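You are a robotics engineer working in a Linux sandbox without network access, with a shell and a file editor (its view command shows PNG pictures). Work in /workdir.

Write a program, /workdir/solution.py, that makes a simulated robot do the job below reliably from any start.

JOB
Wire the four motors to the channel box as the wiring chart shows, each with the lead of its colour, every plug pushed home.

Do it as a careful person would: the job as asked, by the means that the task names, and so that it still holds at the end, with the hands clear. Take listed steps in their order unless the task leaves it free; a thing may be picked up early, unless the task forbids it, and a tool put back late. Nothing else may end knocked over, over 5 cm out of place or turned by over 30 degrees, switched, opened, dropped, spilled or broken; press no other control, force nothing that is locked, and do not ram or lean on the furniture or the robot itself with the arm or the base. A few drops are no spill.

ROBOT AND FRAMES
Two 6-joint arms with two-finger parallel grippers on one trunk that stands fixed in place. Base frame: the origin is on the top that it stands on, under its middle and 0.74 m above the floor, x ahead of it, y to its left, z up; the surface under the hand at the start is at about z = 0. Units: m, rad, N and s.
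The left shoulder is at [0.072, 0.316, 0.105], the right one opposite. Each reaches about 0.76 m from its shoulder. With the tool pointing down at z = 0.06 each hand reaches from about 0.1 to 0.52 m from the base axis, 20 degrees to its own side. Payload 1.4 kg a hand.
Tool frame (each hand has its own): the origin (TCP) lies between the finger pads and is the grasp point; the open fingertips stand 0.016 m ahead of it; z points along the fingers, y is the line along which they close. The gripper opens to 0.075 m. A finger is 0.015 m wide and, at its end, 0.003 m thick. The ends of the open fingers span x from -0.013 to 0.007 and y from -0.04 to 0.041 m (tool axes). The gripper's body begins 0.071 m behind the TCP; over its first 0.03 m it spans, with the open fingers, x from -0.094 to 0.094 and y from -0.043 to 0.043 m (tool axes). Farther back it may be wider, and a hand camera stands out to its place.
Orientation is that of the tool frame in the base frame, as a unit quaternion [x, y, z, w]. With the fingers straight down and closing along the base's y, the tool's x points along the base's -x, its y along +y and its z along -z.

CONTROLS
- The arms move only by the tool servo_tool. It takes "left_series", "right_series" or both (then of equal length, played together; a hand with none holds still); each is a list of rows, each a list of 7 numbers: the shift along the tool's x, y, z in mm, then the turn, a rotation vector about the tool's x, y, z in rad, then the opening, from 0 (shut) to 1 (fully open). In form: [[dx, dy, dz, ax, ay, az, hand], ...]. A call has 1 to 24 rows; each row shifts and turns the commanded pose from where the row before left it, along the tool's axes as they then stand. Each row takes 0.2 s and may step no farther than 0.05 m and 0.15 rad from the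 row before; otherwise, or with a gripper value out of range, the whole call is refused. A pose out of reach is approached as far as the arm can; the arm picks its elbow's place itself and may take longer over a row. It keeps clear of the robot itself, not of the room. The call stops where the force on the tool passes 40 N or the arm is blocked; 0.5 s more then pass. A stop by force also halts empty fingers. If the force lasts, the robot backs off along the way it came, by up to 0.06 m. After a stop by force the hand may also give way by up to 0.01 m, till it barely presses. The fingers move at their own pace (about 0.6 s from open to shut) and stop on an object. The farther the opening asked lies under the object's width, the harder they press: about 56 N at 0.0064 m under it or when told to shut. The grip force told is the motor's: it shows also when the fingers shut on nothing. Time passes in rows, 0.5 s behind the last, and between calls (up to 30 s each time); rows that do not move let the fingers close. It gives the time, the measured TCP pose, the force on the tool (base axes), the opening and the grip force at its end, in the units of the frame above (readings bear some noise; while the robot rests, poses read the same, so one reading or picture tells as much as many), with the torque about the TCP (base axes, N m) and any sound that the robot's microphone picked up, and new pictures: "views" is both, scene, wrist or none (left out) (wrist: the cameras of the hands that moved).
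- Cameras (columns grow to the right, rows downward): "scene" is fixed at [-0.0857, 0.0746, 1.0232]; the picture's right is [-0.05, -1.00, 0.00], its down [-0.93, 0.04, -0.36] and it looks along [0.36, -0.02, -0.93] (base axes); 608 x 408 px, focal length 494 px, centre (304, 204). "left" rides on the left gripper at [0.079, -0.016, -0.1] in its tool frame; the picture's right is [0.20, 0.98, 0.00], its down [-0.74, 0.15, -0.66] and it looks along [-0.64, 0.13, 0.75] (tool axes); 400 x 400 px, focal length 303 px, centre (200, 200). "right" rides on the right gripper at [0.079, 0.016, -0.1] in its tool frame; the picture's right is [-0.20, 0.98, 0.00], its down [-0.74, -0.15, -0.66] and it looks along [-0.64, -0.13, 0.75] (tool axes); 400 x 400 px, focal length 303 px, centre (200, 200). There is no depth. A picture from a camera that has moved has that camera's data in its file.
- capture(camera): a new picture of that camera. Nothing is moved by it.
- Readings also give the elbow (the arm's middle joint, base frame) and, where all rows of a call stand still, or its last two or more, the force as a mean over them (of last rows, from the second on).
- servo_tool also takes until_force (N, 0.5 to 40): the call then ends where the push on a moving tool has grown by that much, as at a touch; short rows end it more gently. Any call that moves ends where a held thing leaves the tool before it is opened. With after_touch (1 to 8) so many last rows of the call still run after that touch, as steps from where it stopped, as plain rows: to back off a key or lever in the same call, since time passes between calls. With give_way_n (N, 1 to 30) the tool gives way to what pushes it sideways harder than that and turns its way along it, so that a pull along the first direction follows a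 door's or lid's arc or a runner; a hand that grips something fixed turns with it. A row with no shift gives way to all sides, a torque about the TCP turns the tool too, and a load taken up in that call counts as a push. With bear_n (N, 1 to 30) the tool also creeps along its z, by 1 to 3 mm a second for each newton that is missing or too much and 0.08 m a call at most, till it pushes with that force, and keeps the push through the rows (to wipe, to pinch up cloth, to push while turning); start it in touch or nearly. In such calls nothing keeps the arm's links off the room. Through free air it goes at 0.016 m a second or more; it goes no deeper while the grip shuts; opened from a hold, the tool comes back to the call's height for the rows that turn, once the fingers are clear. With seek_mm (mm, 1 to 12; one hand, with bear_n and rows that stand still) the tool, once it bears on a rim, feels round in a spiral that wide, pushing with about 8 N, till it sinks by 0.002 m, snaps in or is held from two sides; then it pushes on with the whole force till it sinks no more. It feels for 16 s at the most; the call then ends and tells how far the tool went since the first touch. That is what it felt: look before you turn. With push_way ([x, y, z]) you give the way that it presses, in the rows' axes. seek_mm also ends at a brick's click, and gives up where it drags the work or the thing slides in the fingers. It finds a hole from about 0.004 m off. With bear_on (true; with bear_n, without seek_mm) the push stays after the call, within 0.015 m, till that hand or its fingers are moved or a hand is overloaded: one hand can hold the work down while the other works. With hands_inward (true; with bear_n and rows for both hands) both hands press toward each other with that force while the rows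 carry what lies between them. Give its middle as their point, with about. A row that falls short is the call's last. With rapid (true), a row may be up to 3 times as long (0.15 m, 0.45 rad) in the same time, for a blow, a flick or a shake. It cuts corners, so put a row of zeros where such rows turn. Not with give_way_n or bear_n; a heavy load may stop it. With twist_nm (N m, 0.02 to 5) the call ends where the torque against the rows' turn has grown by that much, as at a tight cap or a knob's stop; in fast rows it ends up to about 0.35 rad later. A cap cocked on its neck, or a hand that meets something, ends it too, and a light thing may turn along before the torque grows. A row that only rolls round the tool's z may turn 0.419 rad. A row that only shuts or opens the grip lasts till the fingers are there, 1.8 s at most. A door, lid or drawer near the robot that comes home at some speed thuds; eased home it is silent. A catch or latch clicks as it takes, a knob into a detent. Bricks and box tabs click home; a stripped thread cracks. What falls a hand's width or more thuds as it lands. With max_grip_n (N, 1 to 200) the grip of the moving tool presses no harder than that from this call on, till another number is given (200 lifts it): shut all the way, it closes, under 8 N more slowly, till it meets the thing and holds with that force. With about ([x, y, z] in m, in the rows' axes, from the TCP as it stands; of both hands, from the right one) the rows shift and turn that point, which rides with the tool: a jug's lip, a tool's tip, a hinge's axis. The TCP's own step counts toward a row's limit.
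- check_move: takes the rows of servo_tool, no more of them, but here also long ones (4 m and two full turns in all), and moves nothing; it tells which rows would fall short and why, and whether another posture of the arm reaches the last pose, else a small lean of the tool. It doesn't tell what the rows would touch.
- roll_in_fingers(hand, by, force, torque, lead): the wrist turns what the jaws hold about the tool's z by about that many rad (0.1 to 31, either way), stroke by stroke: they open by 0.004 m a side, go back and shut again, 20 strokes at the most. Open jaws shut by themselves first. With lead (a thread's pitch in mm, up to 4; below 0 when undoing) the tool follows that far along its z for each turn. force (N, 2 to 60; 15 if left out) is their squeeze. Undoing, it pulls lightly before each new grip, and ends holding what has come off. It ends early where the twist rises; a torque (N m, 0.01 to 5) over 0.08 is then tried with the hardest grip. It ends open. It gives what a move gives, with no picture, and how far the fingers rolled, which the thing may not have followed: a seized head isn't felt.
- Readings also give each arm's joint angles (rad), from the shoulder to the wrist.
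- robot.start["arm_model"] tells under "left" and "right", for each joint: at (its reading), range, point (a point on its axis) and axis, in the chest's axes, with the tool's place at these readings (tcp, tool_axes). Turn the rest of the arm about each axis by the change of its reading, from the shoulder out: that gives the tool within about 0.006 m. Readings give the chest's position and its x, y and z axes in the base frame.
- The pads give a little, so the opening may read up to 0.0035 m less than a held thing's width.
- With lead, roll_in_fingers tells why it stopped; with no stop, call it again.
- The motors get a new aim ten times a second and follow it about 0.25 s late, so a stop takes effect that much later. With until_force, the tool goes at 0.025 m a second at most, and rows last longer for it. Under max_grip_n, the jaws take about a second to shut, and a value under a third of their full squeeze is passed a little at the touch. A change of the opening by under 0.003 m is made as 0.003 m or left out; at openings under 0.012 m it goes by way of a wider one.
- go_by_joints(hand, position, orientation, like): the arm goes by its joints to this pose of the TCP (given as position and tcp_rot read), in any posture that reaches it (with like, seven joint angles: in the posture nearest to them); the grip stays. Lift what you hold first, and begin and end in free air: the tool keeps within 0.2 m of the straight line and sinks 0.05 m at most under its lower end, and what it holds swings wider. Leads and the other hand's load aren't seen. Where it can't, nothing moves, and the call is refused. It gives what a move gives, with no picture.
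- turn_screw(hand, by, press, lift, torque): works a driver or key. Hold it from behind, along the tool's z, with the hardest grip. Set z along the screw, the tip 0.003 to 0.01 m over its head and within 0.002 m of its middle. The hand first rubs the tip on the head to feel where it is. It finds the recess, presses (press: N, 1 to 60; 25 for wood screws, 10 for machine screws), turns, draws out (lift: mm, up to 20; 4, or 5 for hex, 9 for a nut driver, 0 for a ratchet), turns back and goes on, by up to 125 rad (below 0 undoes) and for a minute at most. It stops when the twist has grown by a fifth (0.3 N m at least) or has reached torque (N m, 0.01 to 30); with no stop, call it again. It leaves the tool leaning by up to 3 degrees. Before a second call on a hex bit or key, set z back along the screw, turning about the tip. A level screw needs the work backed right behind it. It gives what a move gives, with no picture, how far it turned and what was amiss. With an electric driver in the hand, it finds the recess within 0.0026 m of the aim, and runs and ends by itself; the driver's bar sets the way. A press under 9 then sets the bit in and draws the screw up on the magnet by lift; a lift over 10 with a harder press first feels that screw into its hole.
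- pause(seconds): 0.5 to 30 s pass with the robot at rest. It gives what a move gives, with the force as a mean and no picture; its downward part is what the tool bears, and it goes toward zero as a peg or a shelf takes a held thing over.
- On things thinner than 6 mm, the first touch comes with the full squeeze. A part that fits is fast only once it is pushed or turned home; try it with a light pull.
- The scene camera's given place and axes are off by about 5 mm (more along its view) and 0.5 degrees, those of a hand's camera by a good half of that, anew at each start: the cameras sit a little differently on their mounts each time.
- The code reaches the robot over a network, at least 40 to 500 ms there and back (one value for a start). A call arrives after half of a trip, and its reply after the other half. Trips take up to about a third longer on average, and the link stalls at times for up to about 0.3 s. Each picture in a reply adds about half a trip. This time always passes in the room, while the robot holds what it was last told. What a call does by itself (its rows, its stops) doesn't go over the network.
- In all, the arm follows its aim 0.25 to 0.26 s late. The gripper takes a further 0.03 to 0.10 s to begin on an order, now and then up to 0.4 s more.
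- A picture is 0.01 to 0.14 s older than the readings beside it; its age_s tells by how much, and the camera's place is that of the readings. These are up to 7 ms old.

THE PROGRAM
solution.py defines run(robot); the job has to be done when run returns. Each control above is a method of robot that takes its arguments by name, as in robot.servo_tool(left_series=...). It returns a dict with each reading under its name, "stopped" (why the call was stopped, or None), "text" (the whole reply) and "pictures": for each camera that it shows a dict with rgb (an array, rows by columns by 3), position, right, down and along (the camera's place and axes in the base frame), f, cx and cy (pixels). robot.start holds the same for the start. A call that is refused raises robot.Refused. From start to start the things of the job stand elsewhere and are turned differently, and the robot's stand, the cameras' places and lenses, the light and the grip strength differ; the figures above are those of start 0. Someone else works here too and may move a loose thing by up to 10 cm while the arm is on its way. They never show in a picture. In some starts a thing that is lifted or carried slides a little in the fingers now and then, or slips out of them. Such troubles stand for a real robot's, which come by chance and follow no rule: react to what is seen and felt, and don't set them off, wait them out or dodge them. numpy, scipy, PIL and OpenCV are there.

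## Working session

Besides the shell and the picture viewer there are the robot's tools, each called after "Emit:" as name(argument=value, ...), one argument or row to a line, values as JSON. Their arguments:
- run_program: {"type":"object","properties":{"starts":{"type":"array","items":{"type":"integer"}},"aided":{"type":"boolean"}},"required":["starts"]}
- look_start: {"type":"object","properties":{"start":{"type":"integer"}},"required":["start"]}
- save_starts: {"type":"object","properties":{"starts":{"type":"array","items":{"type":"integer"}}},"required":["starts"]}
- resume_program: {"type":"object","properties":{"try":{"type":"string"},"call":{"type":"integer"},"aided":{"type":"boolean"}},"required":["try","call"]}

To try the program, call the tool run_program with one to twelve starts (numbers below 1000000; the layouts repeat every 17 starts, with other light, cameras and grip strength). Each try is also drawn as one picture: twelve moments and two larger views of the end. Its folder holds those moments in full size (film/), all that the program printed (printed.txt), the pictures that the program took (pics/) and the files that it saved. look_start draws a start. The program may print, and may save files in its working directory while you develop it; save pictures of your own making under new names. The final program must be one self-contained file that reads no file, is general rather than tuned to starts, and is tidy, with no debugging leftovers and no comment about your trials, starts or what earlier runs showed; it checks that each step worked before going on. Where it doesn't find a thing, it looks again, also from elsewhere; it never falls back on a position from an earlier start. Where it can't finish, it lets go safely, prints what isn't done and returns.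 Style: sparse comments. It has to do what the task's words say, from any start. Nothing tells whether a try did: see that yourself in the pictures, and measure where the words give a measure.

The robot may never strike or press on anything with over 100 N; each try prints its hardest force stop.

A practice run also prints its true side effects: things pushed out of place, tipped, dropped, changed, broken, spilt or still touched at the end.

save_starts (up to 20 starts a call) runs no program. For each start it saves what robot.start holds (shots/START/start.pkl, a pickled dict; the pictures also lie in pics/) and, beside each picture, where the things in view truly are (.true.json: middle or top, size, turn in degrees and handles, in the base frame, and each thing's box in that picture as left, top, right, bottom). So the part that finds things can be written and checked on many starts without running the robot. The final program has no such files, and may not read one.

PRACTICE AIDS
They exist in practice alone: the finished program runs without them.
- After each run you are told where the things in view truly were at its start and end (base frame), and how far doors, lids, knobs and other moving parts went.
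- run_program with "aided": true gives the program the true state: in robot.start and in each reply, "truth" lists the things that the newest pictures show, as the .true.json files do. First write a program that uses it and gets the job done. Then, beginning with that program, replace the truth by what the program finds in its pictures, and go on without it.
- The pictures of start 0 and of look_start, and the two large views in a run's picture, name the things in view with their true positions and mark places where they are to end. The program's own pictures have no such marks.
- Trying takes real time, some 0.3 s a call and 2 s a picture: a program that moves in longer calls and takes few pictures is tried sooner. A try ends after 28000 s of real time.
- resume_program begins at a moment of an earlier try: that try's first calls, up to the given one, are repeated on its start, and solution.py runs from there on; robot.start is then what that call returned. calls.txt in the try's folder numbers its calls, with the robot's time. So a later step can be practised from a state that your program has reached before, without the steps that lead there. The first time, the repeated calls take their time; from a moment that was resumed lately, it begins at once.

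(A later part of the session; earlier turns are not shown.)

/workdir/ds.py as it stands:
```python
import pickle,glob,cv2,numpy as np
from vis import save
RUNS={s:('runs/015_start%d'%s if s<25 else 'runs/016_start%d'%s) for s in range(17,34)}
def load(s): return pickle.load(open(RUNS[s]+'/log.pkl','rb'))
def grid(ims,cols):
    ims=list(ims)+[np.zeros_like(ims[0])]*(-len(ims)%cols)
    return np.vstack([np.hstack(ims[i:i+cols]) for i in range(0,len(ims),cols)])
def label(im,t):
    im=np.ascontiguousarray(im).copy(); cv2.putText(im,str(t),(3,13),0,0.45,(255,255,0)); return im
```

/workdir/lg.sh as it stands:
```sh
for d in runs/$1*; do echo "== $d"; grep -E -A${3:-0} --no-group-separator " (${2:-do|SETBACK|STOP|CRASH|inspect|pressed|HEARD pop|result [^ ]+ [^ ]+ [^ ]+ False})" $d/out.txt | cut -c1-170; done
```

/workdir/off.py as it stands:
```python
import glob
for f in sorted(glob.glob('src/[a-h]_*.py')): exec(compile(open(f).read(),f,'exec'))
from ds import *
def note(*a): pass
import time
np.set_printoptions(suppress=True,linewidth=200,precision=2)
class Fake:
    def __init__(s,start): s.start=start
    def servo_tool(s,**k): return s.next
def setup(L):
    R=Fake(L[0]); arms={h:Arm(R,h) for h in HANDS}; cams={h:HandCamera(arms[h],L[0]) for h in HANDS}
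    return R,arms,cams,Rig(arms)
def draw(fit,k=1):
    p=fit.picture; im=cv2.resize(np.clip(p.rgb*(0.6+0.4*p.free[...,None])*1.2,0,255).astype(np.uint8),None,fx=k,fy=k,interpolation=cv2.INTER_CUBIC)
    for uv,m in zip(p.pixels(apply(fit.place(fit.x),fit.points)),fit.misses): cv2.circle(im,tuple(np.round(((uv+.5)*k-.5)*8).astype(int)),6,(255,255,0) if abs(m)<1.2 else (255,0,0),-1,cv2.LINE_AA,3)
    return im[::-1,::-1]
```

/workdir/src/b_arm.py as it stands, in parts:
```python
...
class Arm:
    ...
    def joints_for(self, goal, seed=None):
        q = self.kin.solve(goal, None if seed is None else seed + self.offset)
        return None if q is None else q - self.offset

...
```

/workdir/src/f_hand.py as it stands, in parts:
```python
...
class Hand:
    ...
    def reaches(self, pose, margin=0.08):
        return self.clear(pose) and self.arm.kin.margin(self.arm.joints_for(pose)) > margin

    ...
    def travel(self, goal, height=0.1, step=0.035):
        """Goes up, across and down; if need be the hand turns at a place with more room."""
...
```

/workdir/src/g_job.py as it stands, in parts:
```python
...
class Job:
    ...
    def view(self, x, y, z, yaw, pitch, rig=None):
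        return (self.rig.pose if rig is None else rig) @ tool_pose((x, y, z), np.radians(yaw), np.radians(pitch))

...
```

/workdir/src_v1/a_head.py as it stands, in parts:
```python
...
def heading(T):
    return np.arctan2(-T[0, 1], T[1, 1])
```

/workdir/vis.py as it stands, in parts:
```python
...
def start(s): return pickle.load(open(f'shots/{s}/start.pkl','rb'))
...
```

```bash
cd /workdir && sh lg.sh 024_start38; sh lg.sh 024_start40; sh lg.sh 024_start42; grep "^LAG 28[0-6] " runs/024_start39/replies.txt
```

```text
== runs/024_start38
24 52 do black RIGHT right [288.3 192.6] 104.1
53 104 do black 4 right [256.0 168.5] 99.13 False to [306.4 170.0] 1.729
72 141 do black 4 left [312.5 172.4] 14
103 197 do red WINCH right [239.0 152.4] 95.57
138 256 do red 2 left [312.7 117.6] 71.64
166 307 result 2 [0.000 0.000] False held [-0.4 -0.1 -0.7] [-0.1 -0.7 0.4]
191 346 result 2 [0.000 0.000] False held [-0.8 -0.1 -0.5] [-0.1 -0.8 0.4]
209 377 result 2 [0.0 1.5] False held [-0.4 -0.1 -0.7] [0.0 -1.4 0.3]
227 408 result 2 [0.0 -1.5] False held [0.1 -0.2 -0.7] [0.1 -1.3 0.4]
245 439 result 2 [1.5 0.0] False held [-0.0 -0.2 -0.7] [0.1 -1.4 0.4]
263 470 result 2 [-1.5 0.0] False held [-0.3 -0.2 -0.7] [0.1 -1.5 0.3]
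265 473 SETBACK the red plug did not go into socket 2
276 494 do red 2 left [339.8 223.1] 39.31
314 564 do green 3 left [315.2 491.2] 86.64
345 618 do blue 1 left [231.3 516.7] 91.21
375 670 do blue LEFT left [190.6 515.3] 96.92
405 722 do green FAN left [276.3 465.7] 85.54
449 797 inspect set() {'4'}
467 821 pressed black False
475 836 inspect set() set()
== runs/024_start40
25 58 do red WINCH right [308.9 65.3] 89.71
58 118 do red 2 left [270.8 58.8] 64.54
96 194 do green 3 left [323.8 415.8] 95.69
128 252 do blue 1 left [220.1 355.8] 60.59
158 305 do green FAN left [287.0 392.7] 81.24
187 356 do blue LEFT left [262.9 332.7] 79.73
220 416 do black RIGHT right [216.1 85.8] 123.8
237 444 SETBACK the fingers did not close on the black plug
239 449 do black RIGHT right [244.2 89.9] 107
279 516 do black 4 right [270.3 62.3] 113
318 589 inspect set() set()
== runs/024_start42
24 51 do red WINCH right [295.0 99.2] 91.29
64 118 do black RIGHT right [241.1 183.4] 111.7
92 169 result RIGHT [0.000 0.000] False held [-2.6 -0.1 -0.5] [-0.1 0.9 -0.0]
113 202 do red 2 right [244.6 99.3] 73.93 False to [289.9 98.5] -0.966
133 237 do black 4 right [199.9 176.1] 92.96 False to [230.8 175.5] -1.015
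151 268 STOP ["right hand out of reach, approached as far as the arm can: row 7 (row 7: the arm would meet the robot's body; short by 0.005 m and 0.0 rad)"]
151 268 SETBACK the arm was stopped
152 269 STOP ["right hand out of reach, approached as far as the arm can: row 1 (row 1: the arm would meet the robot's body; short by 0.005 m and 0.017 rad)"]
154 271 STOP ["right hand out of reach, approached as far as the arm can: row 1 (row 1: the arm would meet the robot's body; short by 0.005 m and 0.017 rad)"]
159 282 do black 4 left [283.0 231.1] 56.41
196 350 do red 2 left [296.4 105.4] 44.02
220 390 result 2 [0.000 0.000] False held [-0.7 -0.0 -0.4] [-0.2 -1.4 0.3]
247 438 do green 3 left [330.4 504.0] 103
273 484 result 3 [0.000 0.000] False held [0.7 -0.1 -0.0] [0.111 0.251 -0.015]
298 526 do blue 1 left [245.6 506.2] 88.99
332 584 do blue LEFT left [206.0 505.4] 85.24
367 643 do green FAN left [291.6 467.4] 77.36
401 696 inspect set() set()
LAG 280 right q [0.16, -0.46, 2.13, 1.37, 1.29, -1.24] lag [6.0, -12.0, 21.0, 14.0, -19.0, -11.0]
LAG 282 right q [0.94, 0.05, 1.75, 1.33, 1.64, 0.92] lag [1.0, 15.0, -17.0, 14.0, -3.0, 17.0]
LAG 283 right q [0.94, 0.05, 1.75, 1.33, 1.64, 0.92] lag [0.0, 14.0, -16.0, 14.0, -3.0, 17.0]
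LAG 284 right q [-0.02, -0.25, 1.83, 1.24, 1.58, 0.0] lag [-5.0, 6.0, -12.0, -25.0, -21.0, -15.0]
LAG 285 left q [-1.0, -0.44, 2.12, 1.42, 1.27, -1.46] lag [-17.0, -22.0, 21.0, 25.0, -20.0, -26.0]
LAG 286 left q [-1.0, -0.44, 2.12, 1.42, 1.27, -1.46] lag [-17.0, -21.0, 19.0, 24.0, -20.0, -24.0]
```

```bash
cd /workdir && awk '$1>=138 && $1<=314' runs/024_start38/out.txt | grep -v " rig #" | cut -c1-180 | head -150
```

```text
138 256 plugfit #67 share 0.83 seen 58 bloom 0.29 x [ 3.7 -0.6  0. ] [-10.8   1.   -3.6] red [312.7 117.6 5.8]
138 256 option red 2 [312.7 117.6 5.8] 71.64 15.49 ['left'] -0.631
138 256 do red 2 left [312.7 117.6] 71.64
141 265 plugfit #68 share 0.94 seen 86 bloom 0.04 x [0.8 3.6 0.7] [ 1.7 -0.7  2.1] red [309.5 119.5 6.5]
143 268 aim #69 share 0.90 seen 82 bloom 0.34 x [ 0.1 -2.3 -0.6] [-1.  -1.3 -0.9] red False [311.7 119.0 7.1]
145 271 touch 19.46 1.704
146 272 touch 19.26 0.2066
147 273 aim #70 share 0.81 seen 75 bloom 0.67 x [-1.2 -0.6 -0.6] [-2.6 -0.2 -0.6] red False [312.0 117.6 7.2]
147 273 miss 2.022 [2.7 0.8 1.9] 0.3168 -0.3
148 275 gap 10.9
150 279 held #72 share 0.67 seen 57 bloom 0.15 x [ 2.6 -0.1 -0.3] [-0.1 -0.9  0.2] red
150 279 slid #73 share 0.62 seen 58 bloom 0.05 x [ 4.1  0.  -1.1] [-0.1 -1.   0. ] red
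154 286 held #75 share 0.69 seen 59 bloom 0.13 x [ 2.4 -0.1 -0.2] [-0.1 -0.4  0.4] red
154 286 slid #76 share 0.69 seen 54 bloom 0.05 x [ 3.4 -0.  -0.7] [-0.1 -0.1  0.3] red
154 286 line [8.1 9.7 -0.5]
155 288 line [7.9 8.7 0.3]
156 290 line [6.2 8.6 0.9]
157 292 line [6.2 7.3 0.7]
158 294 line [5.8 7.1 0.9]
159 296 line [5.7 6.9 2.2]
160 298 line [5.7 6.3 -0.2]
161 300 set [2.1 6.6 1.3]
162 302 push 4 2.404 [-0.4 1.4]
163 303 push 7 3.111 [-0.3 1.3]
164 304 push 10 3.614 [-0.2 1.8]
165 305 push 13 4.21 [-0.3 2.0]
166 307 result 2 [0.000 0.000] False held [-0.4 -0.1 -0.7] [-0.1 -0.7 0.4]
168 310 held #78 share 0.70 seen 57 bloom 0.23 x [ 2.  -0.1 -0.1] [-0.1  0.5  0.1] red
168 310 slid #79 share 0.71 seen 55 bloom 0.10 x [ 2.6 -0.  -0.4] [-0.1  0.8  0.1] red
172 316 held #81 share 0.69 seen 58 bloom 0.07 x [ 2.  -0.1 -0. ] [-0.1 -0.4  0.4] red
172 316 slid #82 share 0.68 seen 59 bloom 0.08 x [ 2.9 -0.  -0.7] [-0.1  0.1  0.2] red
172 316 line [6.3 10.1 -0.0]
173 319 line [6.6 8.1 -0.7]
174 321 line [7.7 6.8 1.1]
175 323 line [6.2 7.0 1.8]
176 325 line [6.6 6.1 0.9]
177 327 line [6.1 2.9 0.5]
178 329 line [6.8 3.8 -0.2]
179 331 set [1.0 4.6 3.2]
180 332 push 4 0.9043 [0.186 0.589]
181 334 push 7 1.495 [-0.1 0.9]
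182 335 push 10 2.103 [0.3 1.3]
183 336 push 13 2.611 [0.5 1.7]
184 337 push 15 2.815 [0.5 1.7]
185 339 push 17 3.216 [0.6 1.9]
186 340 push 18 3.514 [0.6 1.9]
187 341 push 19 3.714 [0.6 2.0]
188 342 push 20 3.915 [0.7 2.1]
189 344 push 21 4.21 [0.5 2.4]
190 345 push 22 4.412 [0.5 2.6]
191 346 result 2 [0.000 0.000] False held [-0.8 -0.1 -0.5] [-0.1 -0.8 0.4]
193 350 held #84 share 0.68 seen 57 bloom 0.12 x [ 1.8 -0.2 -0.2] [-0.1  0.3  0.1] red
193 350 slid #85 share 0.71 seen 55 bloom 0.02 x [ 2.5 -0.1 -0.5] [-0.   0.4  0.1] red
197 356 held #87 share 0.76 seen 58 bloom 0.25 x [ 2.4 -0.1 -0.2] [ 0.  -1.1  0.3] red
197 356 slid #88 share 0.77 seen 57 bloom 0.25 x [ 3.5 -0.  -0.7] [ 0.  -1.6  0.1] red
197 356 line [5.1 8.6 -0.6]
198 358 line [7.9 6.4 1.8]
199 360 line [7.6 5.6 -0.2]
200 362 line [5.7 5.0 0.7]
201 364 line [4.7 4.8 0.5]
202 366 line [5.5 4.7 -0.8]
203 368 line [5.9 3.6 0.2]
204 371 set [0.5 4.3 2.4]
205 372 push 4 0.506 [-0.011 0.579]
206 373 push 7 1.296 [-0.2 0.8]
207 374 push 10 1.798 [-0.1 1.1]
208 376 push 13 2.303 [0.1 1.4]
209 377 result 2 [0.0 1.5] False held [-0.4 -0.1 -0.7] [0.0 -1.4 0.3]
211 381 held #90 share 0.71 seen 56 bloom 0.11 x [ 2.  -0.2 -0.2] [-0.1  0.5  0.2] red
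211 381 slid #91 share 0.76 seen 55 bloom 0.04 x [ 2.7 -0.1 -0.5] [-0.   0.6  0.1] red
215 387 held #93 share 0.67 seen 55 bloom 0.28 x [ 2.8 -0.2 -0.2] [ 0.1 -0.9  0.4] red
215 387 slid #94 share 0.69 seen 55 bloom 0.28 x [ 4.3 -0.1 -0.8] [ 0.1 -1.5  0.3] red
215 387 line [6.1 8.0 -1.2]
216 389 line [5.1 7.2 0.6]
217 391 line [5.7 5.6 0.8]
218 393 line [5.9 5.1 -0.8]
219 395 line [5.1 4.7 0.0]
220 397 line [5.7 4.0 -0.6]
221 399 line [5.8 3.4 0.1]
222 402 set [0.1 5.0 2.2]
223 403 push 4 0.7053 [-0.013 0.486]
224 404 push 7 1.208 [0.1 0.9]
225 405 push 10 1.918 [0.4 1.0]
226 406 push 13 2.417 [0.4 1.3]
227 408 result 2 [0.0 -1.5] False held [0.1 -0.2 -0.7] [0.1 -1.3 0.4]
229 412 held #96 share 0.73 seen 56 bloom 0.05 x [ 1.8 -0.2 -0.2] [-0.1  0.7  0.2] red
229 412 slid #97 share 0.75 seen 56 bloom -0.03 x [ 2.4 -0.1 -0.4] [-0.   0.8  0.1] red
233 418 held #99 share 0.73 seen 56 bloom 0.28 x [ 2.7 -0.2 -0.2] [ 0.1 -1.1  0.4] red
233 418 slid #100 share 0.77 seen 56 bloom 0.27 x [ 4.1 -0.1 -0.8] [ 0.1 -1.7  0.3] red
233 418 line [5.3 9.3 -1.4]
234 420 line [5.4 7.9 -0.5]
235 422 line [7.6 6.4 0.4]
236 424 line [8.3 5.4 1.2]
237 426 line [7.1 4.8 1.0]
238 428 line [5.5 5.2 1.6]
239 430 line [7.2 4.2 0.8]
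240 432 set [0.4 5.7 2.3]
241 434 push 4 0.6036 [0.186 0.586]
242 435 push 7 1.305 [0.1 0.9]
243 436 push 10 1.906 [0.2 1.1]
244 437 push 13 2.216 [0.4 1.5]
245 439 result 2 [1.5 0.0] False held [-0.0 -0.2 -0.7] [0.1 -1.4 0.4]
247 442 held #102 share 0.71 seen 56 bloom 0.14 x [ 2.  -0.2 -0.2] [-0.1  0.3  0.1] red
247 442 slid #103 share 0.73 seen 56 bloom 0.02 x [ 2.8 -0.1 -0.6] [-0.   0.4  0.1] red
251 448 held #105 share 0.56 seen 57 bloom 0.31 x [ 2.4 -0.2 -0.2] [ 0.1 -1.2  0.3] red
251 448 slid #106 share 0.69 seen 58 bloom 0.43 x [ 3.9 -0.  -0.8] [ 0.1 -2.3  0.3] red
251 448 line [5.4 6.6 -1.6]
252 451 line [7.0 5.1 -0.8]
253 453 line [5.9 4.8 0.8]
254 455 line [6.0 4.4 0.4]
255 457 line [6.6 3.6 1.2]
256 459 line [6.4 2.8 -0.0]
257 461 line [5.6 2.7 -0.6]
258 463 set [0.9 3.9 3.4]
259 464 push 4 0.7053 [-0.0 0.7]
260 466 push 7 1.313 [0.3 0.9]
261 467 push 10 2.021 [0.3 1.3]
262 468 push 13 2.519 [0.3 1.6]
263 470 result 2 [-1.5 0.0] False held [-0.3 -0.2 -0.7] [0.1 -1.5 0.3]
265 473 held #108 share 0.73 seen 56 bloom 0.13 x [ 1.8 -0.1 -0.2] [-0.1  0.4  0.1] red
265 473 slid #109 share 0.75 seen 57 bloom -0.01 x [ 2.4 -0.1 -0.4] [-0.1  0.7  0.1] red
265 473 SETBACK the red plug did not go into socket 2
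268 479 touch 21.49 3.616
269 481 touch 19.26 2.229
270 482 touch 18.64 0.6189
271 483 touch 18.43 0.2064
276 494 plugfit #111 share 0.90 seen 39 bloom -0.11 x [1.5 0.  0.8] [-13.7   2.3  -5.3] red [339.8 223.1 6.6]
276 494 option red 2 [339.8 223.1 6.6] 39.31 0.3159 ['left'] -1.347
276 494 do red 2 left [339.8 223.1] 39.31
279 503 plugfit #112 share 0.73 seen 89 bloom 0.17 x [-1.1  0.   1. ] [-16.6   0.6  -4. ] red [339.0 222.5 6.8]
281 506 aim #113 share 0.68 seen 82 bloom 0.28 x [ 0.9  0.  -0.8] [-3.7 -1.4  1.2] red False [339.7 223.0 6.0]
283 510 touch 18.85 2.636
284 511 touch 18.13 0.7177
285 512 touch 18.04 0.09221
286 513 aim #114 share 0.90 seen 78 bloom 0.29 x [-0.  -0.8 -0.3] [-5.9 -0.9  0.9] red False [340.1 222.4 6.3]
286 513 miss 0.7848 [2.7 3.0 0.9] -1.088 0
287 514 gap 10.9
289 518 held #116 share 0.90 seen 59 bloom 0.28 x [-0.8  0.1 -0.1] [-0.1  2.4  0.2] red
289 518 slid #117 share 0.90 seen 58 bloom 0.20 x [-0.7  0.1 -0.1] [-0.   2.8  0.2] red
293 525 held #119 share 0.91 seen 58 bloom -0.02 x [-1.1  0.1  0.1] [-0.2  3.2  0.1] red
293 525 slid #120 share 0.91 seen 57 bloom -0.05 x [-1.6  0.   0.3] [-0.2  3.5  0.2] red
293 525 line [7.5 0.3 1.4]
294 527 line [4.9 0.4 -1.1]
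295 529 line [4.3 0.8 0.4]
296 531 line [4.0 0.8 0.7]
297 533 line [3.0 -0.2 -0.3]
298 535 set [0.170 0.009 -0.051]
299 537 push 4 1.106 [-0.0 0.8]
300 538 push 7 2.922 [0.1 0.8]
301 539 push 10 5.42 [0.2 1.2]
```

```bash
cd /workdir && awk '$1>=436' runs/024_start38/out.txt | cut -c1-200; cat fv.py
```

```text
439 779 rig #187 share 0.78 seen 88 bloom 0.08 x [ 1.9 -0.6 -0.4] [-0.2 -0.3  0.1]
439 779 seat #188 share 0.96 seen 121 bloom 0.28 x [ 0.7 -0.1  0.1] [-0.1 -1.   0.2] LEFT [0.7 -0.1 0.1] 0.9587 0.9672
439 779 seat #189 share 0.98 seen 116 bloom -0.05 x [0.5 0.4 0.2] [-1.2  0.7  0.9] FAN [0.524 0.377 0.203] 0.9828 0.9915
441 782 rig #190 share 0.89 seen 99 bloom 0.12 x [ 2.9 -0.2 -0.9] [-0.3 -0.4  0.1]
441 782 seat #191 share 0.98 seen 108 bloom -0.13 x [0.  0.5 0.3] [0.5 1.4 1. ] 1 [0.046 0.479 0.292] 0.9815 0.9818
441 782 seat #192 share 0.99 seen 117 bloom -0.03 x [0.3 0.5 0.2] [1.6 0.2 1.1] 2 [0.307 0.487 0.156] 0.9915 0.9916
441 782 seat #193 share 0.98 seen 112 bloom -0.19 x [0.9 0.4 0.1] [ 0.2  1.6 -0.5] 3 [0.9 0.4 0.1] 0.9821 0.9823
441 782 seat #194 share 0.74 seen 123 bloom 0.22 x [-2.2  0.3 -0.2] [-9.8 -0.2 -1.3] 4 [-2.2 0.3 -0.2] 0.7398 0.7398
443 786 rig #195 share 0.86 seen 95 bloom -0.21 x [ 3.1 -0.6 -0.9] [-0.2 -0.2  0. ]
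443 786 seat #196 share 0.96 seen 113 bloom 0.34 x [4.7 0.2 0.2] [ 4.3 -0.5 -0.8] RIGHT [-0.282 0.171 0.222] 0.8174 0.9558
443 786 seat #197 share 0.97 seen 120 bloom 0.01 x [-0.2 -0.   0. ] [-0.7 -1.1 -1.3] WINCH [-0.183 -0.020 0.038] 0.9667 0.959
445 789 rig #198 share 0.86 seen 93 bloom -0.25 x [ 0.8 -0.8 -0.3] [ 0.2  0.1 -0.1]
445 789 seat #199 share 0.65 seen 57 bloom 0.30 x [-3.1  0.1 -0.4] [ 0.5 -0.7 -1. ] 4 [-3.1 0.1 -0.4] 0.6491 0.6724
447 794 rig #200 share 0.81 seen 95 bloom 0.07 x [ 0.6 -0.3  0. ] [-0.2 -0.2 -0. ]
447 794 seat #201 share 0.74 seen 119 bloom 0.22 x [-2.9  0.1 -0.2] [-0.1 -1.2 -0.4] 4 [-2.9 0.1 -0.2] 0.7395 0.7395
449 797 rig #202 share 0.88 seen 139 bloom 0.07 x [-0.5 -0.3 -0.4] [ 0.2 -0.1 -0.3]
449 797 seat #203 share 0.63 seen 100 bloom 0.30 x [-2.5  0.2 -0.4] [-7.9 -0.9 -0.4] 4 [-2.5 0.2 -0.4] 0.63 0.56
449 797 inspect set() {'4'}
451 800 rig #204 share 0.69 seen 87 bloom 0.03 x [-0.1  1.5 -0.4] [-0.   0.  -0.1]
453 803 rig #205 share 0.66 seen 77 bloom 0.04 x [ 0.1  1.6 -0.2] [ 0.   0.  -0.1]
455 806 gap 10.9
456 808 push 4 1.299 [1.3 0.3]
457 809 push 7 2.098 [1.9 0.7]
458 810 push 10 3 [2.3 0.8]
459 811 push 13 6.115 [2.3 0.8]
460 812 push 15 6.51 [2.6 0.9]
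461 814 push 17 6.908 [2.7 1.1]
462 815 push 18 7.409 [2.9 1.0]
463 816 push 19 7.509 [3.0 1.2]
464 817 push 20 7.709 [3.0 1.2]
465 818 push 21 7.911 [3.0 1.4]
466 820 push 22 8.011 [2.9 1.7]
467 821 pressed black False
471 829 rig #206 share 0.84 seen 91 bloom 0.31 x [ 0.6 -0.7 -0.4] [ 0.1 -0.2 -0.3]
471 829 seat #207 share 0.97 seen 116 bloom 0.29 x [ 1.  -0.2  0.1] [-2.2 -0.6 -0.1] LEFT [1.0 -0.2 0.1] 0.9655 0.9661
471 829 seat #208 share 0.98 seen 117 bloom 0.05 x [1.  0.3 0.2] [-0.5 -1.1  0.2] FAN [1.0 0.3 0.2] 0.9829 0.9913
473 832 rig #209 share 0.81 seen 103 bloom 0.16 x [ 0.5  0.4 -0.6] [-0.2 -0.3 -0. ]
473 832 seat #210 share 0.99 seen 110 bloom -0.11 x [0.2 0.4 0.3] [0.1 0.3 0.4] 1 [0.155 0.362 0.254] 0.9909 0.9732
473 832 seat #211 share 0.99 seen 112 bloom -0.02 x [0.4 0.3 0.1] [ 0.5 -0.2  0.6] 2 [0.357 0.287 0.107] 0.9911 0.9825
473 832 seat #212 share 0.99 seen 110 bloom -0.19 x [1.  0.3 0.1] [-0.6  2.4 -0.6] 3 [1.0 0.3 0.1] 0.9909 0.991
473 832 seat #213 share 0.77 seen 120 bloom 0.27 x [ 0.4  0.  -0. ] [-10.8  -0.6  -1.8] 4 [0.410 0.020 -0.033] 0.7667 0.7459
475 836 rig #214 share 0.90 seen 91 bloom -0.15 x [ 1.4 -0.2 -0.9] [-0.2 -0.1  0.1]
475 836 seat #215 share 0.79 seen 114 bloom 0.36 x [-0.   0.7  0.2] [13.  -1.   0.6] RIGHT [-0.0 0.7 0.2] 0.7895 0.8661
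475 836 seat #216 share 0.99 seen 116 bloom -0.04 x [0. 0. 0.] [-0.7 -0.9 -1.7] WINCH [0.035 0.009 0.022] 0.9914 0.975
475 836 inspect set() set()
import sys,pickle,glob,numpy as np,cv2
from ds import grid,label,save
def fits(run): return pickle.load(open(glob.glob('runs/%s*'%run)[0]+'/fits.pkl','rb'))
def tile(f,size=266,r=None,marks=True,gain=None,text=''):
    rgb=f['data']['rgb']; uv=f['uv']
    if r is None: r=max(40,int(np.ptp(uv,axis=0).max()*0.65)) if len(uv) else 200
    c=((uv.min(0)+uv.max(0))/2).astype(int) if len(uv) and r<200 else np.array([200,200]); c=np.clip(c,0,399); r=min(r,200)
    im=np.pad(rgb,((r,r),(r,r),(0,0)))[c[1]:c[1]+2*r,c[0]:c[0]+2*r]; k=size/(2*r)
    im=cv2.resize(im,(size,size),interpolation=cv2.INTER_CUBIC); im=(255*(im/max(np.percentile(im,99),60)).clip(0,1)**0.7).astype(np.uint8)
    if marks:
        for p,m in zip(uv,f['misses']): cv2.circle(im,tuple(np.round(((p-c+r+.5)*k-.5)*8).astype(int).tolist()),8,(255,255,0) if abs(m)<1.0 else (255,0,0),-1,cv2.LINE_AA,3)
    return label(im[::-1,::-1],'%s c%d %s %.2f'%(text,f['call'],f['tag'],f['share']))
if __name__=='__main__':
    F=fits(sys.argv[1]); sel=sys.argv[2]
    idx=[i for i,f in enumerate(F) if eval(sel,dict(f,i=i))]
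    print(idx); n=int(sys.argv[3]) if len(sys.argv)>3 else 6; r=int(sys.argv[4]) if len(sys.argv)>4 else None
    save('v/a.png',grid([tile(F[i],1596//n,r,text=i) for i in idx[:n*4]],n))
```

```bash
cd /workdir && grep -E "HEARD|result|STOP" runs/024_start38/out.txt | cut -c1-200; awk '$1>=88 && $1<=103' runs/024_start38/out.txt | grep -v " rig #" | cut -c1-180; python fv.py 024_start38 "tag=='held' and call in (99,100,101,102,150,154,168,172,193,289,293)" 4 200
```

```text
47 93 HEARD snap
49 95 result RIGHT [0.000 0.000] True err black right [1.2 0.1 -0.5] [0.3 0.9 0.1] seated [1.3 0.1 -0.2] held [-3.5 -0.1 -0.7] [0.1 -1.1 0.0]
96 183 HEARD snap
98 185 result 4 [0.000 0.000] True err black left [1.8 0.5 -0.4] [-0.250 0.560 -0.421] seated [1.7 0.6 -0.2] held [-0.2 0.0 -0.8] [-0.129 0.500 0.123]
132 245 HEARD snap
134 247 result WINCH [0.000 0.000] True err red right [1.1 0.1 -0.4] [0.0 0.9 0.2] seated [1.0 -0.0 -0.1] held [0.099 0.041 -0.334] [-0.1 -0.9 -0.2]
166 307 result 2 [0.000 0.000] False held [-0.4 -0.1 -0.7] [-0.1 -0.7 0.4]
191 346 result 2 [0.000 0.000] False held [-0.8 -0.1 -0.5] [-0.1 -0.8 0.4]
209 377 result 2 [0.0 1.5] False held [-0.4 -0.1 -0.7] [0.0 -1.4 0.3]
227 408 result 2 [0.0 -1.5] False held [0.1 -0.2 -0.7] [0.1 -1.3 0.4]
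245 439 result 2 [1.5 0.0] False held [-0.0 -0.2 -0.7] [0.1 -1.4 0.4]
263 470 result 2 [-1.5 0.0] False held [-0.3 -0.2 -0.7] [0.1 -1.5 0.3]
304 543 HEARD snap
306 545 result 2 [0.000 0.000] True err red left [0.315 -0.046 0.064] [0.151 0.508 -0.067] seated [0.562 0.040 0.487] held [-3.8 0.1 -0.3] [-0.2 3.2 0.1]
339 607 HEARD snap
341 610 result 3 [0.000 0.000] True err green left [1.1 0.4 -0.1] [0.1 0.9 -0.5] seated [0.6 0.6 0.5] held [-1.6 -0.0 -0.5] [-0.2 -0.7 0.2]
369 659 HEARD snap
371 661 result 1 [0.000 0.000] True err blue left [1.1 0.4 -0.3] [-0.3 0.7 -0.5] seated [0.9 0.6 0.1] held [-2.0 -0.0 -0.4] [-0.083 0.007 0.205]
399 710 HEARD snap
401 713 result LEFT [0.000 0.000] True err blue left [1.1 0.7 -0.3] [0.4 1.0 0.2] seated [0.8 0.7 0.2] held [-2.6 -0.1 -0.4] [-0.0 -0.6 0.3]
433 770 HEARD snap
435 772 result FAN [0.000 0.000] True err green left [3.1 0.6 -0.8] [0.263 0.261 -0.017] seated [2.4 0.7 -0.7] held [1.7 0.1 0.4] [0.0 -2.8 0.0]
88 171 held #46 share 0.84 seen 51 bloom 0.40 x [ 0.8  0.  -0.2] [-0.1  0.8  0.1] black
88 171 slid #47 share 0.56 seen 72 bloom 0.36 x [-2.7  0.  -0.7] [ 0.1 -7.6 -0. ] black
88 171 line [2.2 0.7 -1.8]
89 173 line [3.9 0.6 -0.0]
90 176 set [-1.6 -0.2 0.4]
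91 177 push 4 1.51 [0.5 0.9]
92 178 push 7 2.815 [0.9 1.1]
93 179 push 10 5.015 [1.2 1.2]
94 180 push 13 7.012 [1.0 1.2]
95 182 push 15 8.518 [1.4 1.3]
96 183 HEARD snap
96 183 push 17 12.62 [1.2 1.5]
98 185 held #49 share 0.75 seen 53 bloom 0.37 x [ 0.7  0.1 -0.2] [-0.1  1.1  0.1] black
98 185 slid #50 share 0.44 seen 107 bloom 0.33 x [-7.5  0.1 -0.2] [  0.1 -21.7  -0. ] black
98 185 result 4 [0.000 0.000] True err black left [1.8 0.5 -0.4] [-0.250 0.560 -0.421] seated [1.7 0.6 -0.2] held [-0.2 0.0 -0.8] [-0.129 0.500 0.123]
103 197 plugfit #52 share 1.00 seen 54 bloom 0.02 x [-0.2 -0.9 -0.2] [-6.5 -1.5 -2.7] red [239.0 152.4 5.6]
103 197 plugfit #53 share 0.86 seen 59 bloom 0.29 x [ 1.8 -1.5 -0.3] [-8.5  0.1 -4.7] red [308.2 118.7 5.5]
103 197 option red WINCH [239.0 152.4 5.6] 95.57 3.025 ['right'] -0.8349
103 197 option red 2 [239.0 152.4 5.6] 95.57 3.025 [] -0.8149
103 197 option red WINCH [308.2 118.7 5.5] 72.54 13.76 ['left', 'right'] -0.6824
103 197 option red 2 [308.2 118.7 5.5] 72.54 13.76 ['left'] -0.6624
103 197 do red WINCH right [239.0 152.4] 95.57
[72, 75, 78, 81, 84, 116, 119]
```

View /workdir/v/a.png

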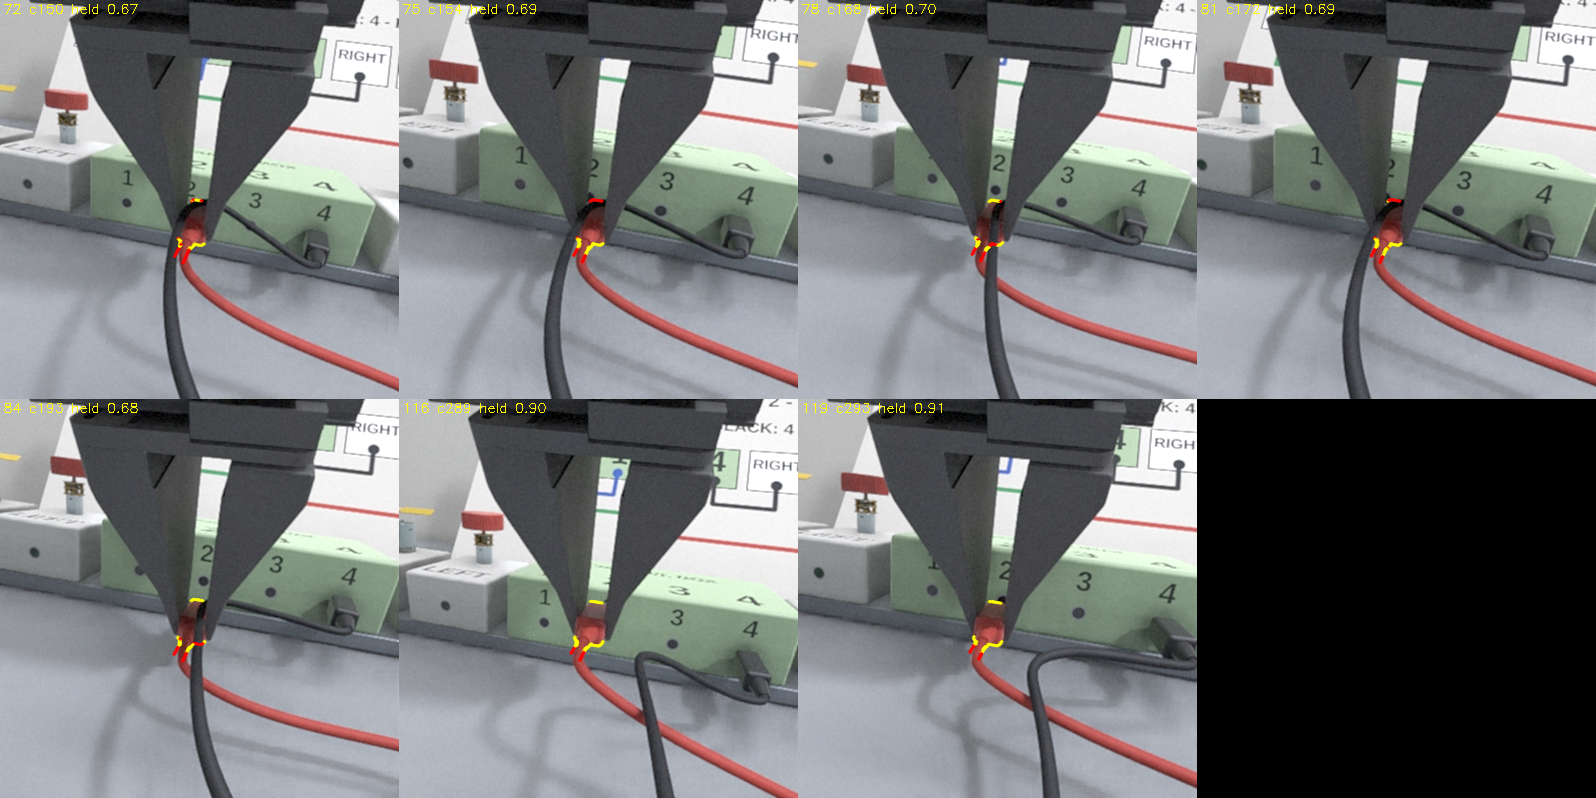

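```bash
cd /workdir && awk '$1>=220 && $1<=250' runs/024_start40/out.txt | grep -v " rig #" | cut -c1-170; echo; grep -h " seat " runs/02[2-4]*/out.txt | python -c "
import sys,re,numpy as np
v=[]
for l in sys.stdin:
    m=re.findall(r'\[([^\]]*)\]',l); s=float(l.split()[5]); x=float(m[2].split()[0]); v.append((x,s,l.split(']')[2].split()[0]))
print(sorted((x,s,n) for x,s,n in v)[:16]); print(np.percentile([x for x,_,_ in v],[5,25,50,75,95]))
"; echo; for f in runs/024*/out.txt runs/021*/out.txt; do grep -B1 " set " $f | grep " line " ; done | python -c "
import sys,re,numpy as np
print(np.sort([round(np.hypot(*[float(x) for x in re.findall(r'\[([^\]]*)\]',l)[0].split()[1:]]),1) for l in sys.stdin])[-25:])"; cat e14.py | head -60
```

```text
220 416 plugfit #121 share 0.68 seen 22 bloom -0.13 x [-5.4  1.7  2.5] [ -5.8   1.  -17.4] black [105.2 257.1 8.3]
220 416 plugfit #122 share 0.81 seen 59 bloom 0.02 x [ 0.1 -1.2 -0.1] [-0.7  0.1  9. ] black [216.1 85.8 5.7]
220 416 plugfit #123 share 0.69 seen 13 bloom -0.05 x [ 2.4 -0.9  0.9] [ 8.8 -2.8  5.6] black [103.4 215.6 6.7]
220 416 plugfit #124 share 0.73 seen 11 bloom 0.01 x [ 5.8 -0.2  2. ] [ 5.4 -1.6  9.1] black [103.6 212.0 7.8]
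220 416 option black RIGHT [216.1 85.8 5.7] 123.8 39.69 ['right'] 0.3356
220 416 option black 4 [216.1 85.8 5.7] 123.8 39.69 ['right'] 0.3556
220 416 do black RIGHT right [216.1 85.8] 123.8
222 422 plugfit #125 share 0.76 seen 85 bloom 0.38 x [ 0.2  0.5 -0.2] [-11.7  -3.6  -1.9] black [215.6 85.8 5.6]
224 425 aim #126 share 0.67 seen 84 bloom 0.32 x [-3.8  0.8 -0.5] [-10.   -0.8  -0.5] black False [216.9 82.1 6.9]
226 428 touch 30.04 0.4069
227 430 touch 30.05 -0.006563
228 430 aim #127 share 0.73 seen 89 bloom 1.35 x [-11.1   1.1  -1.1] [-1.9 -4.7  1.3] black False [221.9 72.1 13.7]
228 430 miss 9 [13.7 -5.7 13.0] -1.557 0
232 437 touch 31.24 0.3919
233 439 touch 30.83 0.403
234 439 aim #128 share 0.72 seen 71 bloom 1.35 x [ 3.  -1.5 -0.9] [-6.1  1.3 -1.6] black False [221.5 75.4 13.9]
234 439 miss 9 [-1.4 0.5 13.8] 1.751 0
235 441 gap 0
237 444 SETBACK the fingers did not close on the black plug
239 449 plugfit #130 share 0.98 seen 58 bloom 0.05 x [ 1.4 -0.7  0.4] [-1.5 -1.6 -7.4] black [216.8 85.2 6.2]
239 449 plugfit #131 share 0.87 seen 55 bloom 0.04 x [ 1.4 -0.9  0.3] [-1.1 -0.6 -2.9] black [244.2 89.9 6.1]
239 449 plugfit #132 share 0.50 seen 34 bloom -0.10 x [-5.   1.3  2.1] [ -3.6   1.8 -17.2] black [105.3 257.7 7.9]
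239 449 plugfit #133 share 0.98 seen 59 bloom 0.09 x [ 8.7 -0.3  1.5] [-1.6 -1.2  0.4] black [216.7 84.1 7.3]
239 449 option black RIGHT [216.8 85.2 6.2] 123.9 14.98 ['right'] 0.732
239 449 option black 4 [216.8 85.2 6.2] 123.9 14.98 ['right'] 0.752
239 449 option black RIGHT [244.2 89.9 6.1] 107 21.59 ['right'] -0.1129
239 449 option black 4 [244.2 89.9 6.1] 107 21.59 ['right'] -0.09288
239 449 do black RIGHT right [244.2 89.9] 107
241 454 plugfit #134 share 0.84 seen 81 bloom 0.20 x [ 2.8 -0.1  1.1] [-5.7 -1.7 -1.1] black [243.5 92.5 6.9]
243 457 aim #135 share 0.85 seen 84 bloom 0.99 x [-7.   2.  -2.9] [-6.9  1.1 -0.4] black False [243.4 85.2 11.9]
245 461 touch 26.34 2.804
246 462 touch 24.85 1.494
247 463 touch 24.05 0.7996
248 465 touch 21.67 2.381
249 466 touch 20.58 1.092
250 467 touch 20.08 0.4975

[(-3.1, 0.65, '4'), (-2.9, 0.74, '4'), (-2.5, 0.63, '4'), (-2.2, 0.74, '4'), (-0.543, 0.98, '1'), (-0.489, 0.98, '2'), (-0.44, 0.99, '1'), (-0.412, 0.99, '2'), (-0.412, 1.0, '1'), (-0.349, 0.97, 'RIGHT'), (-0.324, 0.94, '4'), (-0.282, 0.96, 'RIGHT'), (-0.234, 0.83, 'RIGHT'), (-0.207, 0.93, '2'), (-0.183, 0.97, 'WINCH'), (-0.181, 0.98, '3')]
[-1.7029 -0.148   0.168   0.5935  0.9   ]

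[0.7 0.8 0.8 0.8 0.9 0.9 0.9 0.9 1.  1.  1.1 1.1 1.2 1.2 2.  2.5 2.8 3.4
 3.6 3.8 4.  4.2 4.3 6.3 6.5]

def run(robot):
  try:
    from types import SimpleNamespace
    R=Arm(robot,'right'); rng=np.random.default_rng(1); D=[]
    R.move(tool_pose((0.3,-0.2,0.14),0,0.5)); R.move(tool_pose((0.3,-0.05,0.1),0,0.5)); R.move(tool_pose((0.33,-0.05,0.06),0,0.5),0.005)
    aim=R.aim.copy(); q0=R.q.copy()
    def go(a,rest=2):
        R.send([a],rest); D.append((a-q0,R.q-q0,R.reply['clock'])); print('%.1f'%R.reply['clock'],((a-q0)*1000)[:4].round(1),((R.q-q0)*1000)[:4].round(1),((a-R.q)*1000)[:4].round(1),file=OUT)
    print(R.band*1000,file=OUT)
    for k in list(range(0,16,2))+[16]*3+list(range(16,-52,-4))+[-52]*2+list(range(-52,10,3)):
        go(aim+np.array([0.5,1,-1,1,0,0])*k*1e-3)
  finally: OUT.flush()
```

```bash
cd /workdir && python fv.py 024_start40 "i in (122,125,126,127,128,130,134,135)" 4 200
```

```text
[122, 125, 126, 127, 128, 130, 134, 135]
```

View /workdir/v/a.png

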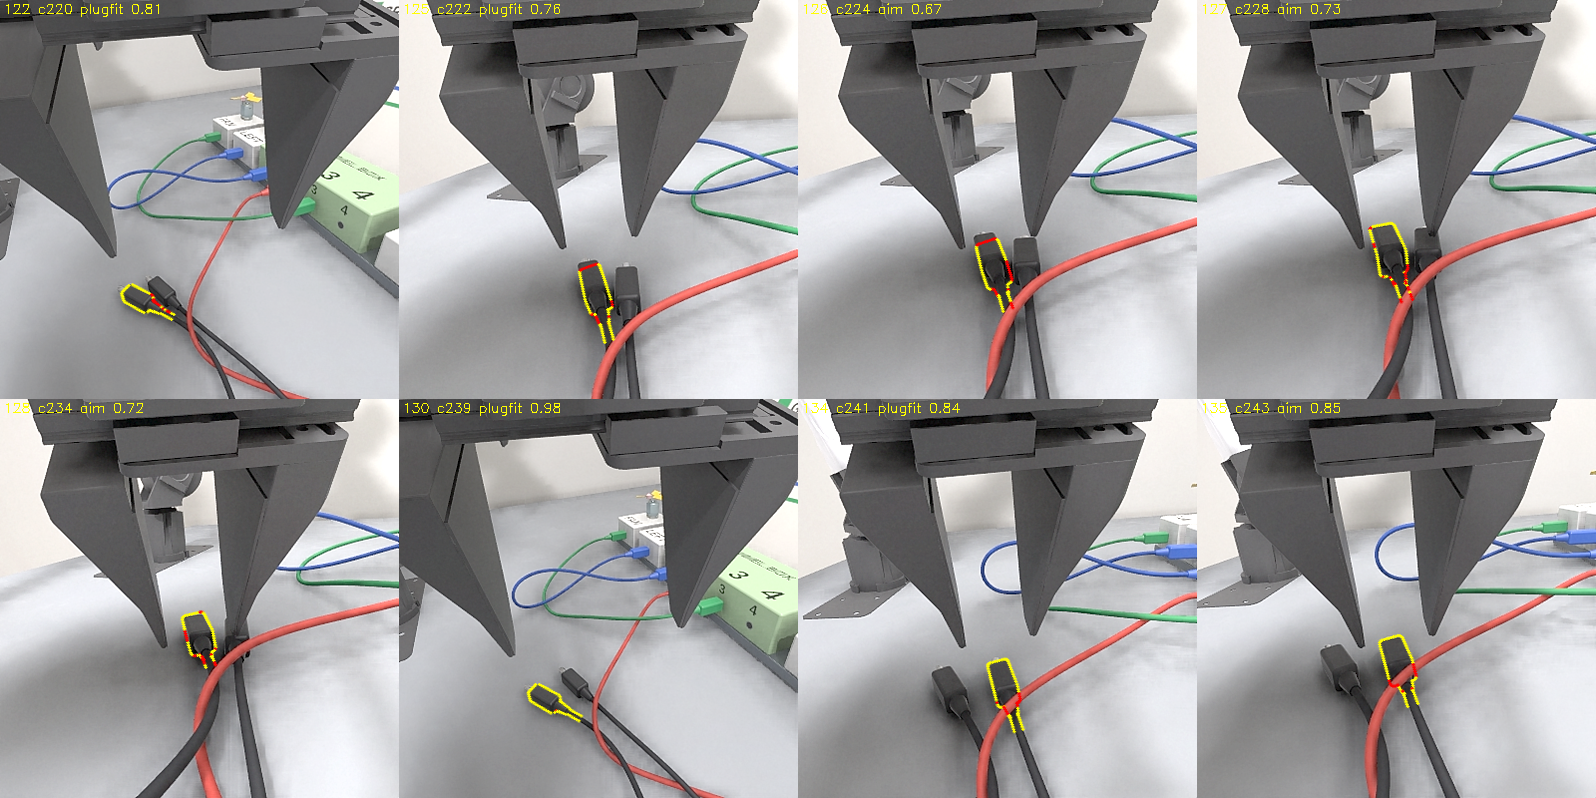

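```bash
cd /workdir && cp -r src src_v2 && cat > t13.py <<'E'
from off import *
import pickle
S=pickle.load(open('shots/5/start.pkl','rb')); J=Job(Fake(S)); J.rig.place=np.array([0.345,0.135,0.018]); J.rig.known=True
L,R=J.hands
print(L.arm.kin.base,R.arm.kin.base,L.arm.kin.limits.T)
L.arm.q=np.array([-1.0, -0.44, 2.12, 1.42, 1.27, -1.46]); print(L.arm.pose[:3,3],np.degrees(heading(L.arm.pose)))
R.arm.q=np.array([-0.02, -0.25, 1.83, 1.24, 1.58, 0.0]); R.parked=True
for spot in J.spots:
  for round_ in (0,1):
    middle = np.array([0.055 - J.rig.place[0] / 2, spot])
    yaws = (80, -80, 60, -60, 30, -30, 0)[::-1 if round_ else 1]
    for yaw, (back, pitch), hand in itertools.product(yaws, ((0.08, 17), (0.04, 3)), J.hands):
        x, y = middle - back * np.array([np.cos(np.radians(yaw)), np.sin(np.radians(yaw))])
        pose = J.view(x, y, 0.13, yaw, pitch)
        if hand.reaches(pose):
            hand.arm.follow=lambda path: True
            try: hand.travel(pose); r='ok'
            except Setback as e: r=e
            print(spot,round_,yaw,pitch,hand.arm.hand,pose[:3,3],hand.arm.joints_for(pose),r); break
E
python t13.py; grep "^LAG 15[01] " runs/024_start42/replies.txt
```

```text
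[0.06 0.3  0.06] [ 0.06 -0.3   0.06] [[-2.58 -1.54  0.03 -1.54  0.03 -2.06]
 [ 3.02  2.06  3.05  1.54  3.11  2.06]]
[0.15 0.43 0.13] -26.64783780430509
-0.04 0 80 17 right [0.22 0.01 0.13] [ 1.1   0.2   1.58  1.08  1.48 -0.3 ] ok
-0.04 1 0 3 left [0.19 0.09 0.13] [ 0.9  -0.04  1.84  1.31  1.61  0.92] no free way was found
0.26 0 80 17 left [0.21 0.31 0.13] [-0.05 -0.49  2.15  1.42  1.86  1.36] ok
0.26 1 -30 17 left [0.15 0.43 0.13] [-1.   -0.44  2.12  1.43  1.27 -1.5 ] ok
0.11 0 80 3 left [0.22 0.2  0.13] [ 0.36 -0.37  2.09  1.42  1.62  1.77] ok
0.11 1 30 17 left [0.16 0.2  0.13] [ 0.84 -0.54  2.17  1.45  1.86  1.37] ok
-0.2 0 80 17 right [ 0.22 -0.15  0.13] [ 0.75 -0.28  2.03  1.15  1.39 -0.64] ok
-0.2 1 0 3 right [ 0.19 -0.07  0.13] [0.95 0.04 1.75 1.31 1.61 0.93] ok
0.4 0 80 17 left [0.21 0.45 0.13] [-0.79 -0.31  2.06  1.16  1.74  0.61] ok
0.4 1 0 17 left [0.14 0.53 0.13] [-1.26 -0.14  1.91  1.27  1.29 -1.23] ok
-0.32 0 80 17 right [ 0.22 -0.27  0.13] [ 0.17 -0.45  2.13  1.36  1.29 -1.23] ok
-0.32 1 0 17 right [ 0.15 -0.19  0.13] [ 0.91 -0.56  2.19  1.32  1.8   0.87] ok
LAG 150 right q [1.35, 0.86, 0.86, 1.2, 2.06, 1.3] lag [6.0, 24.0, -19.0, 5.0, 18.0, 23.0]
LAG 151 right q [1.35, 0.89, 0.89, 1.18, 2.08, 1.32] lag [0.0, 0.0, 0.0, 0.0, 0.0, 0.0]
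```

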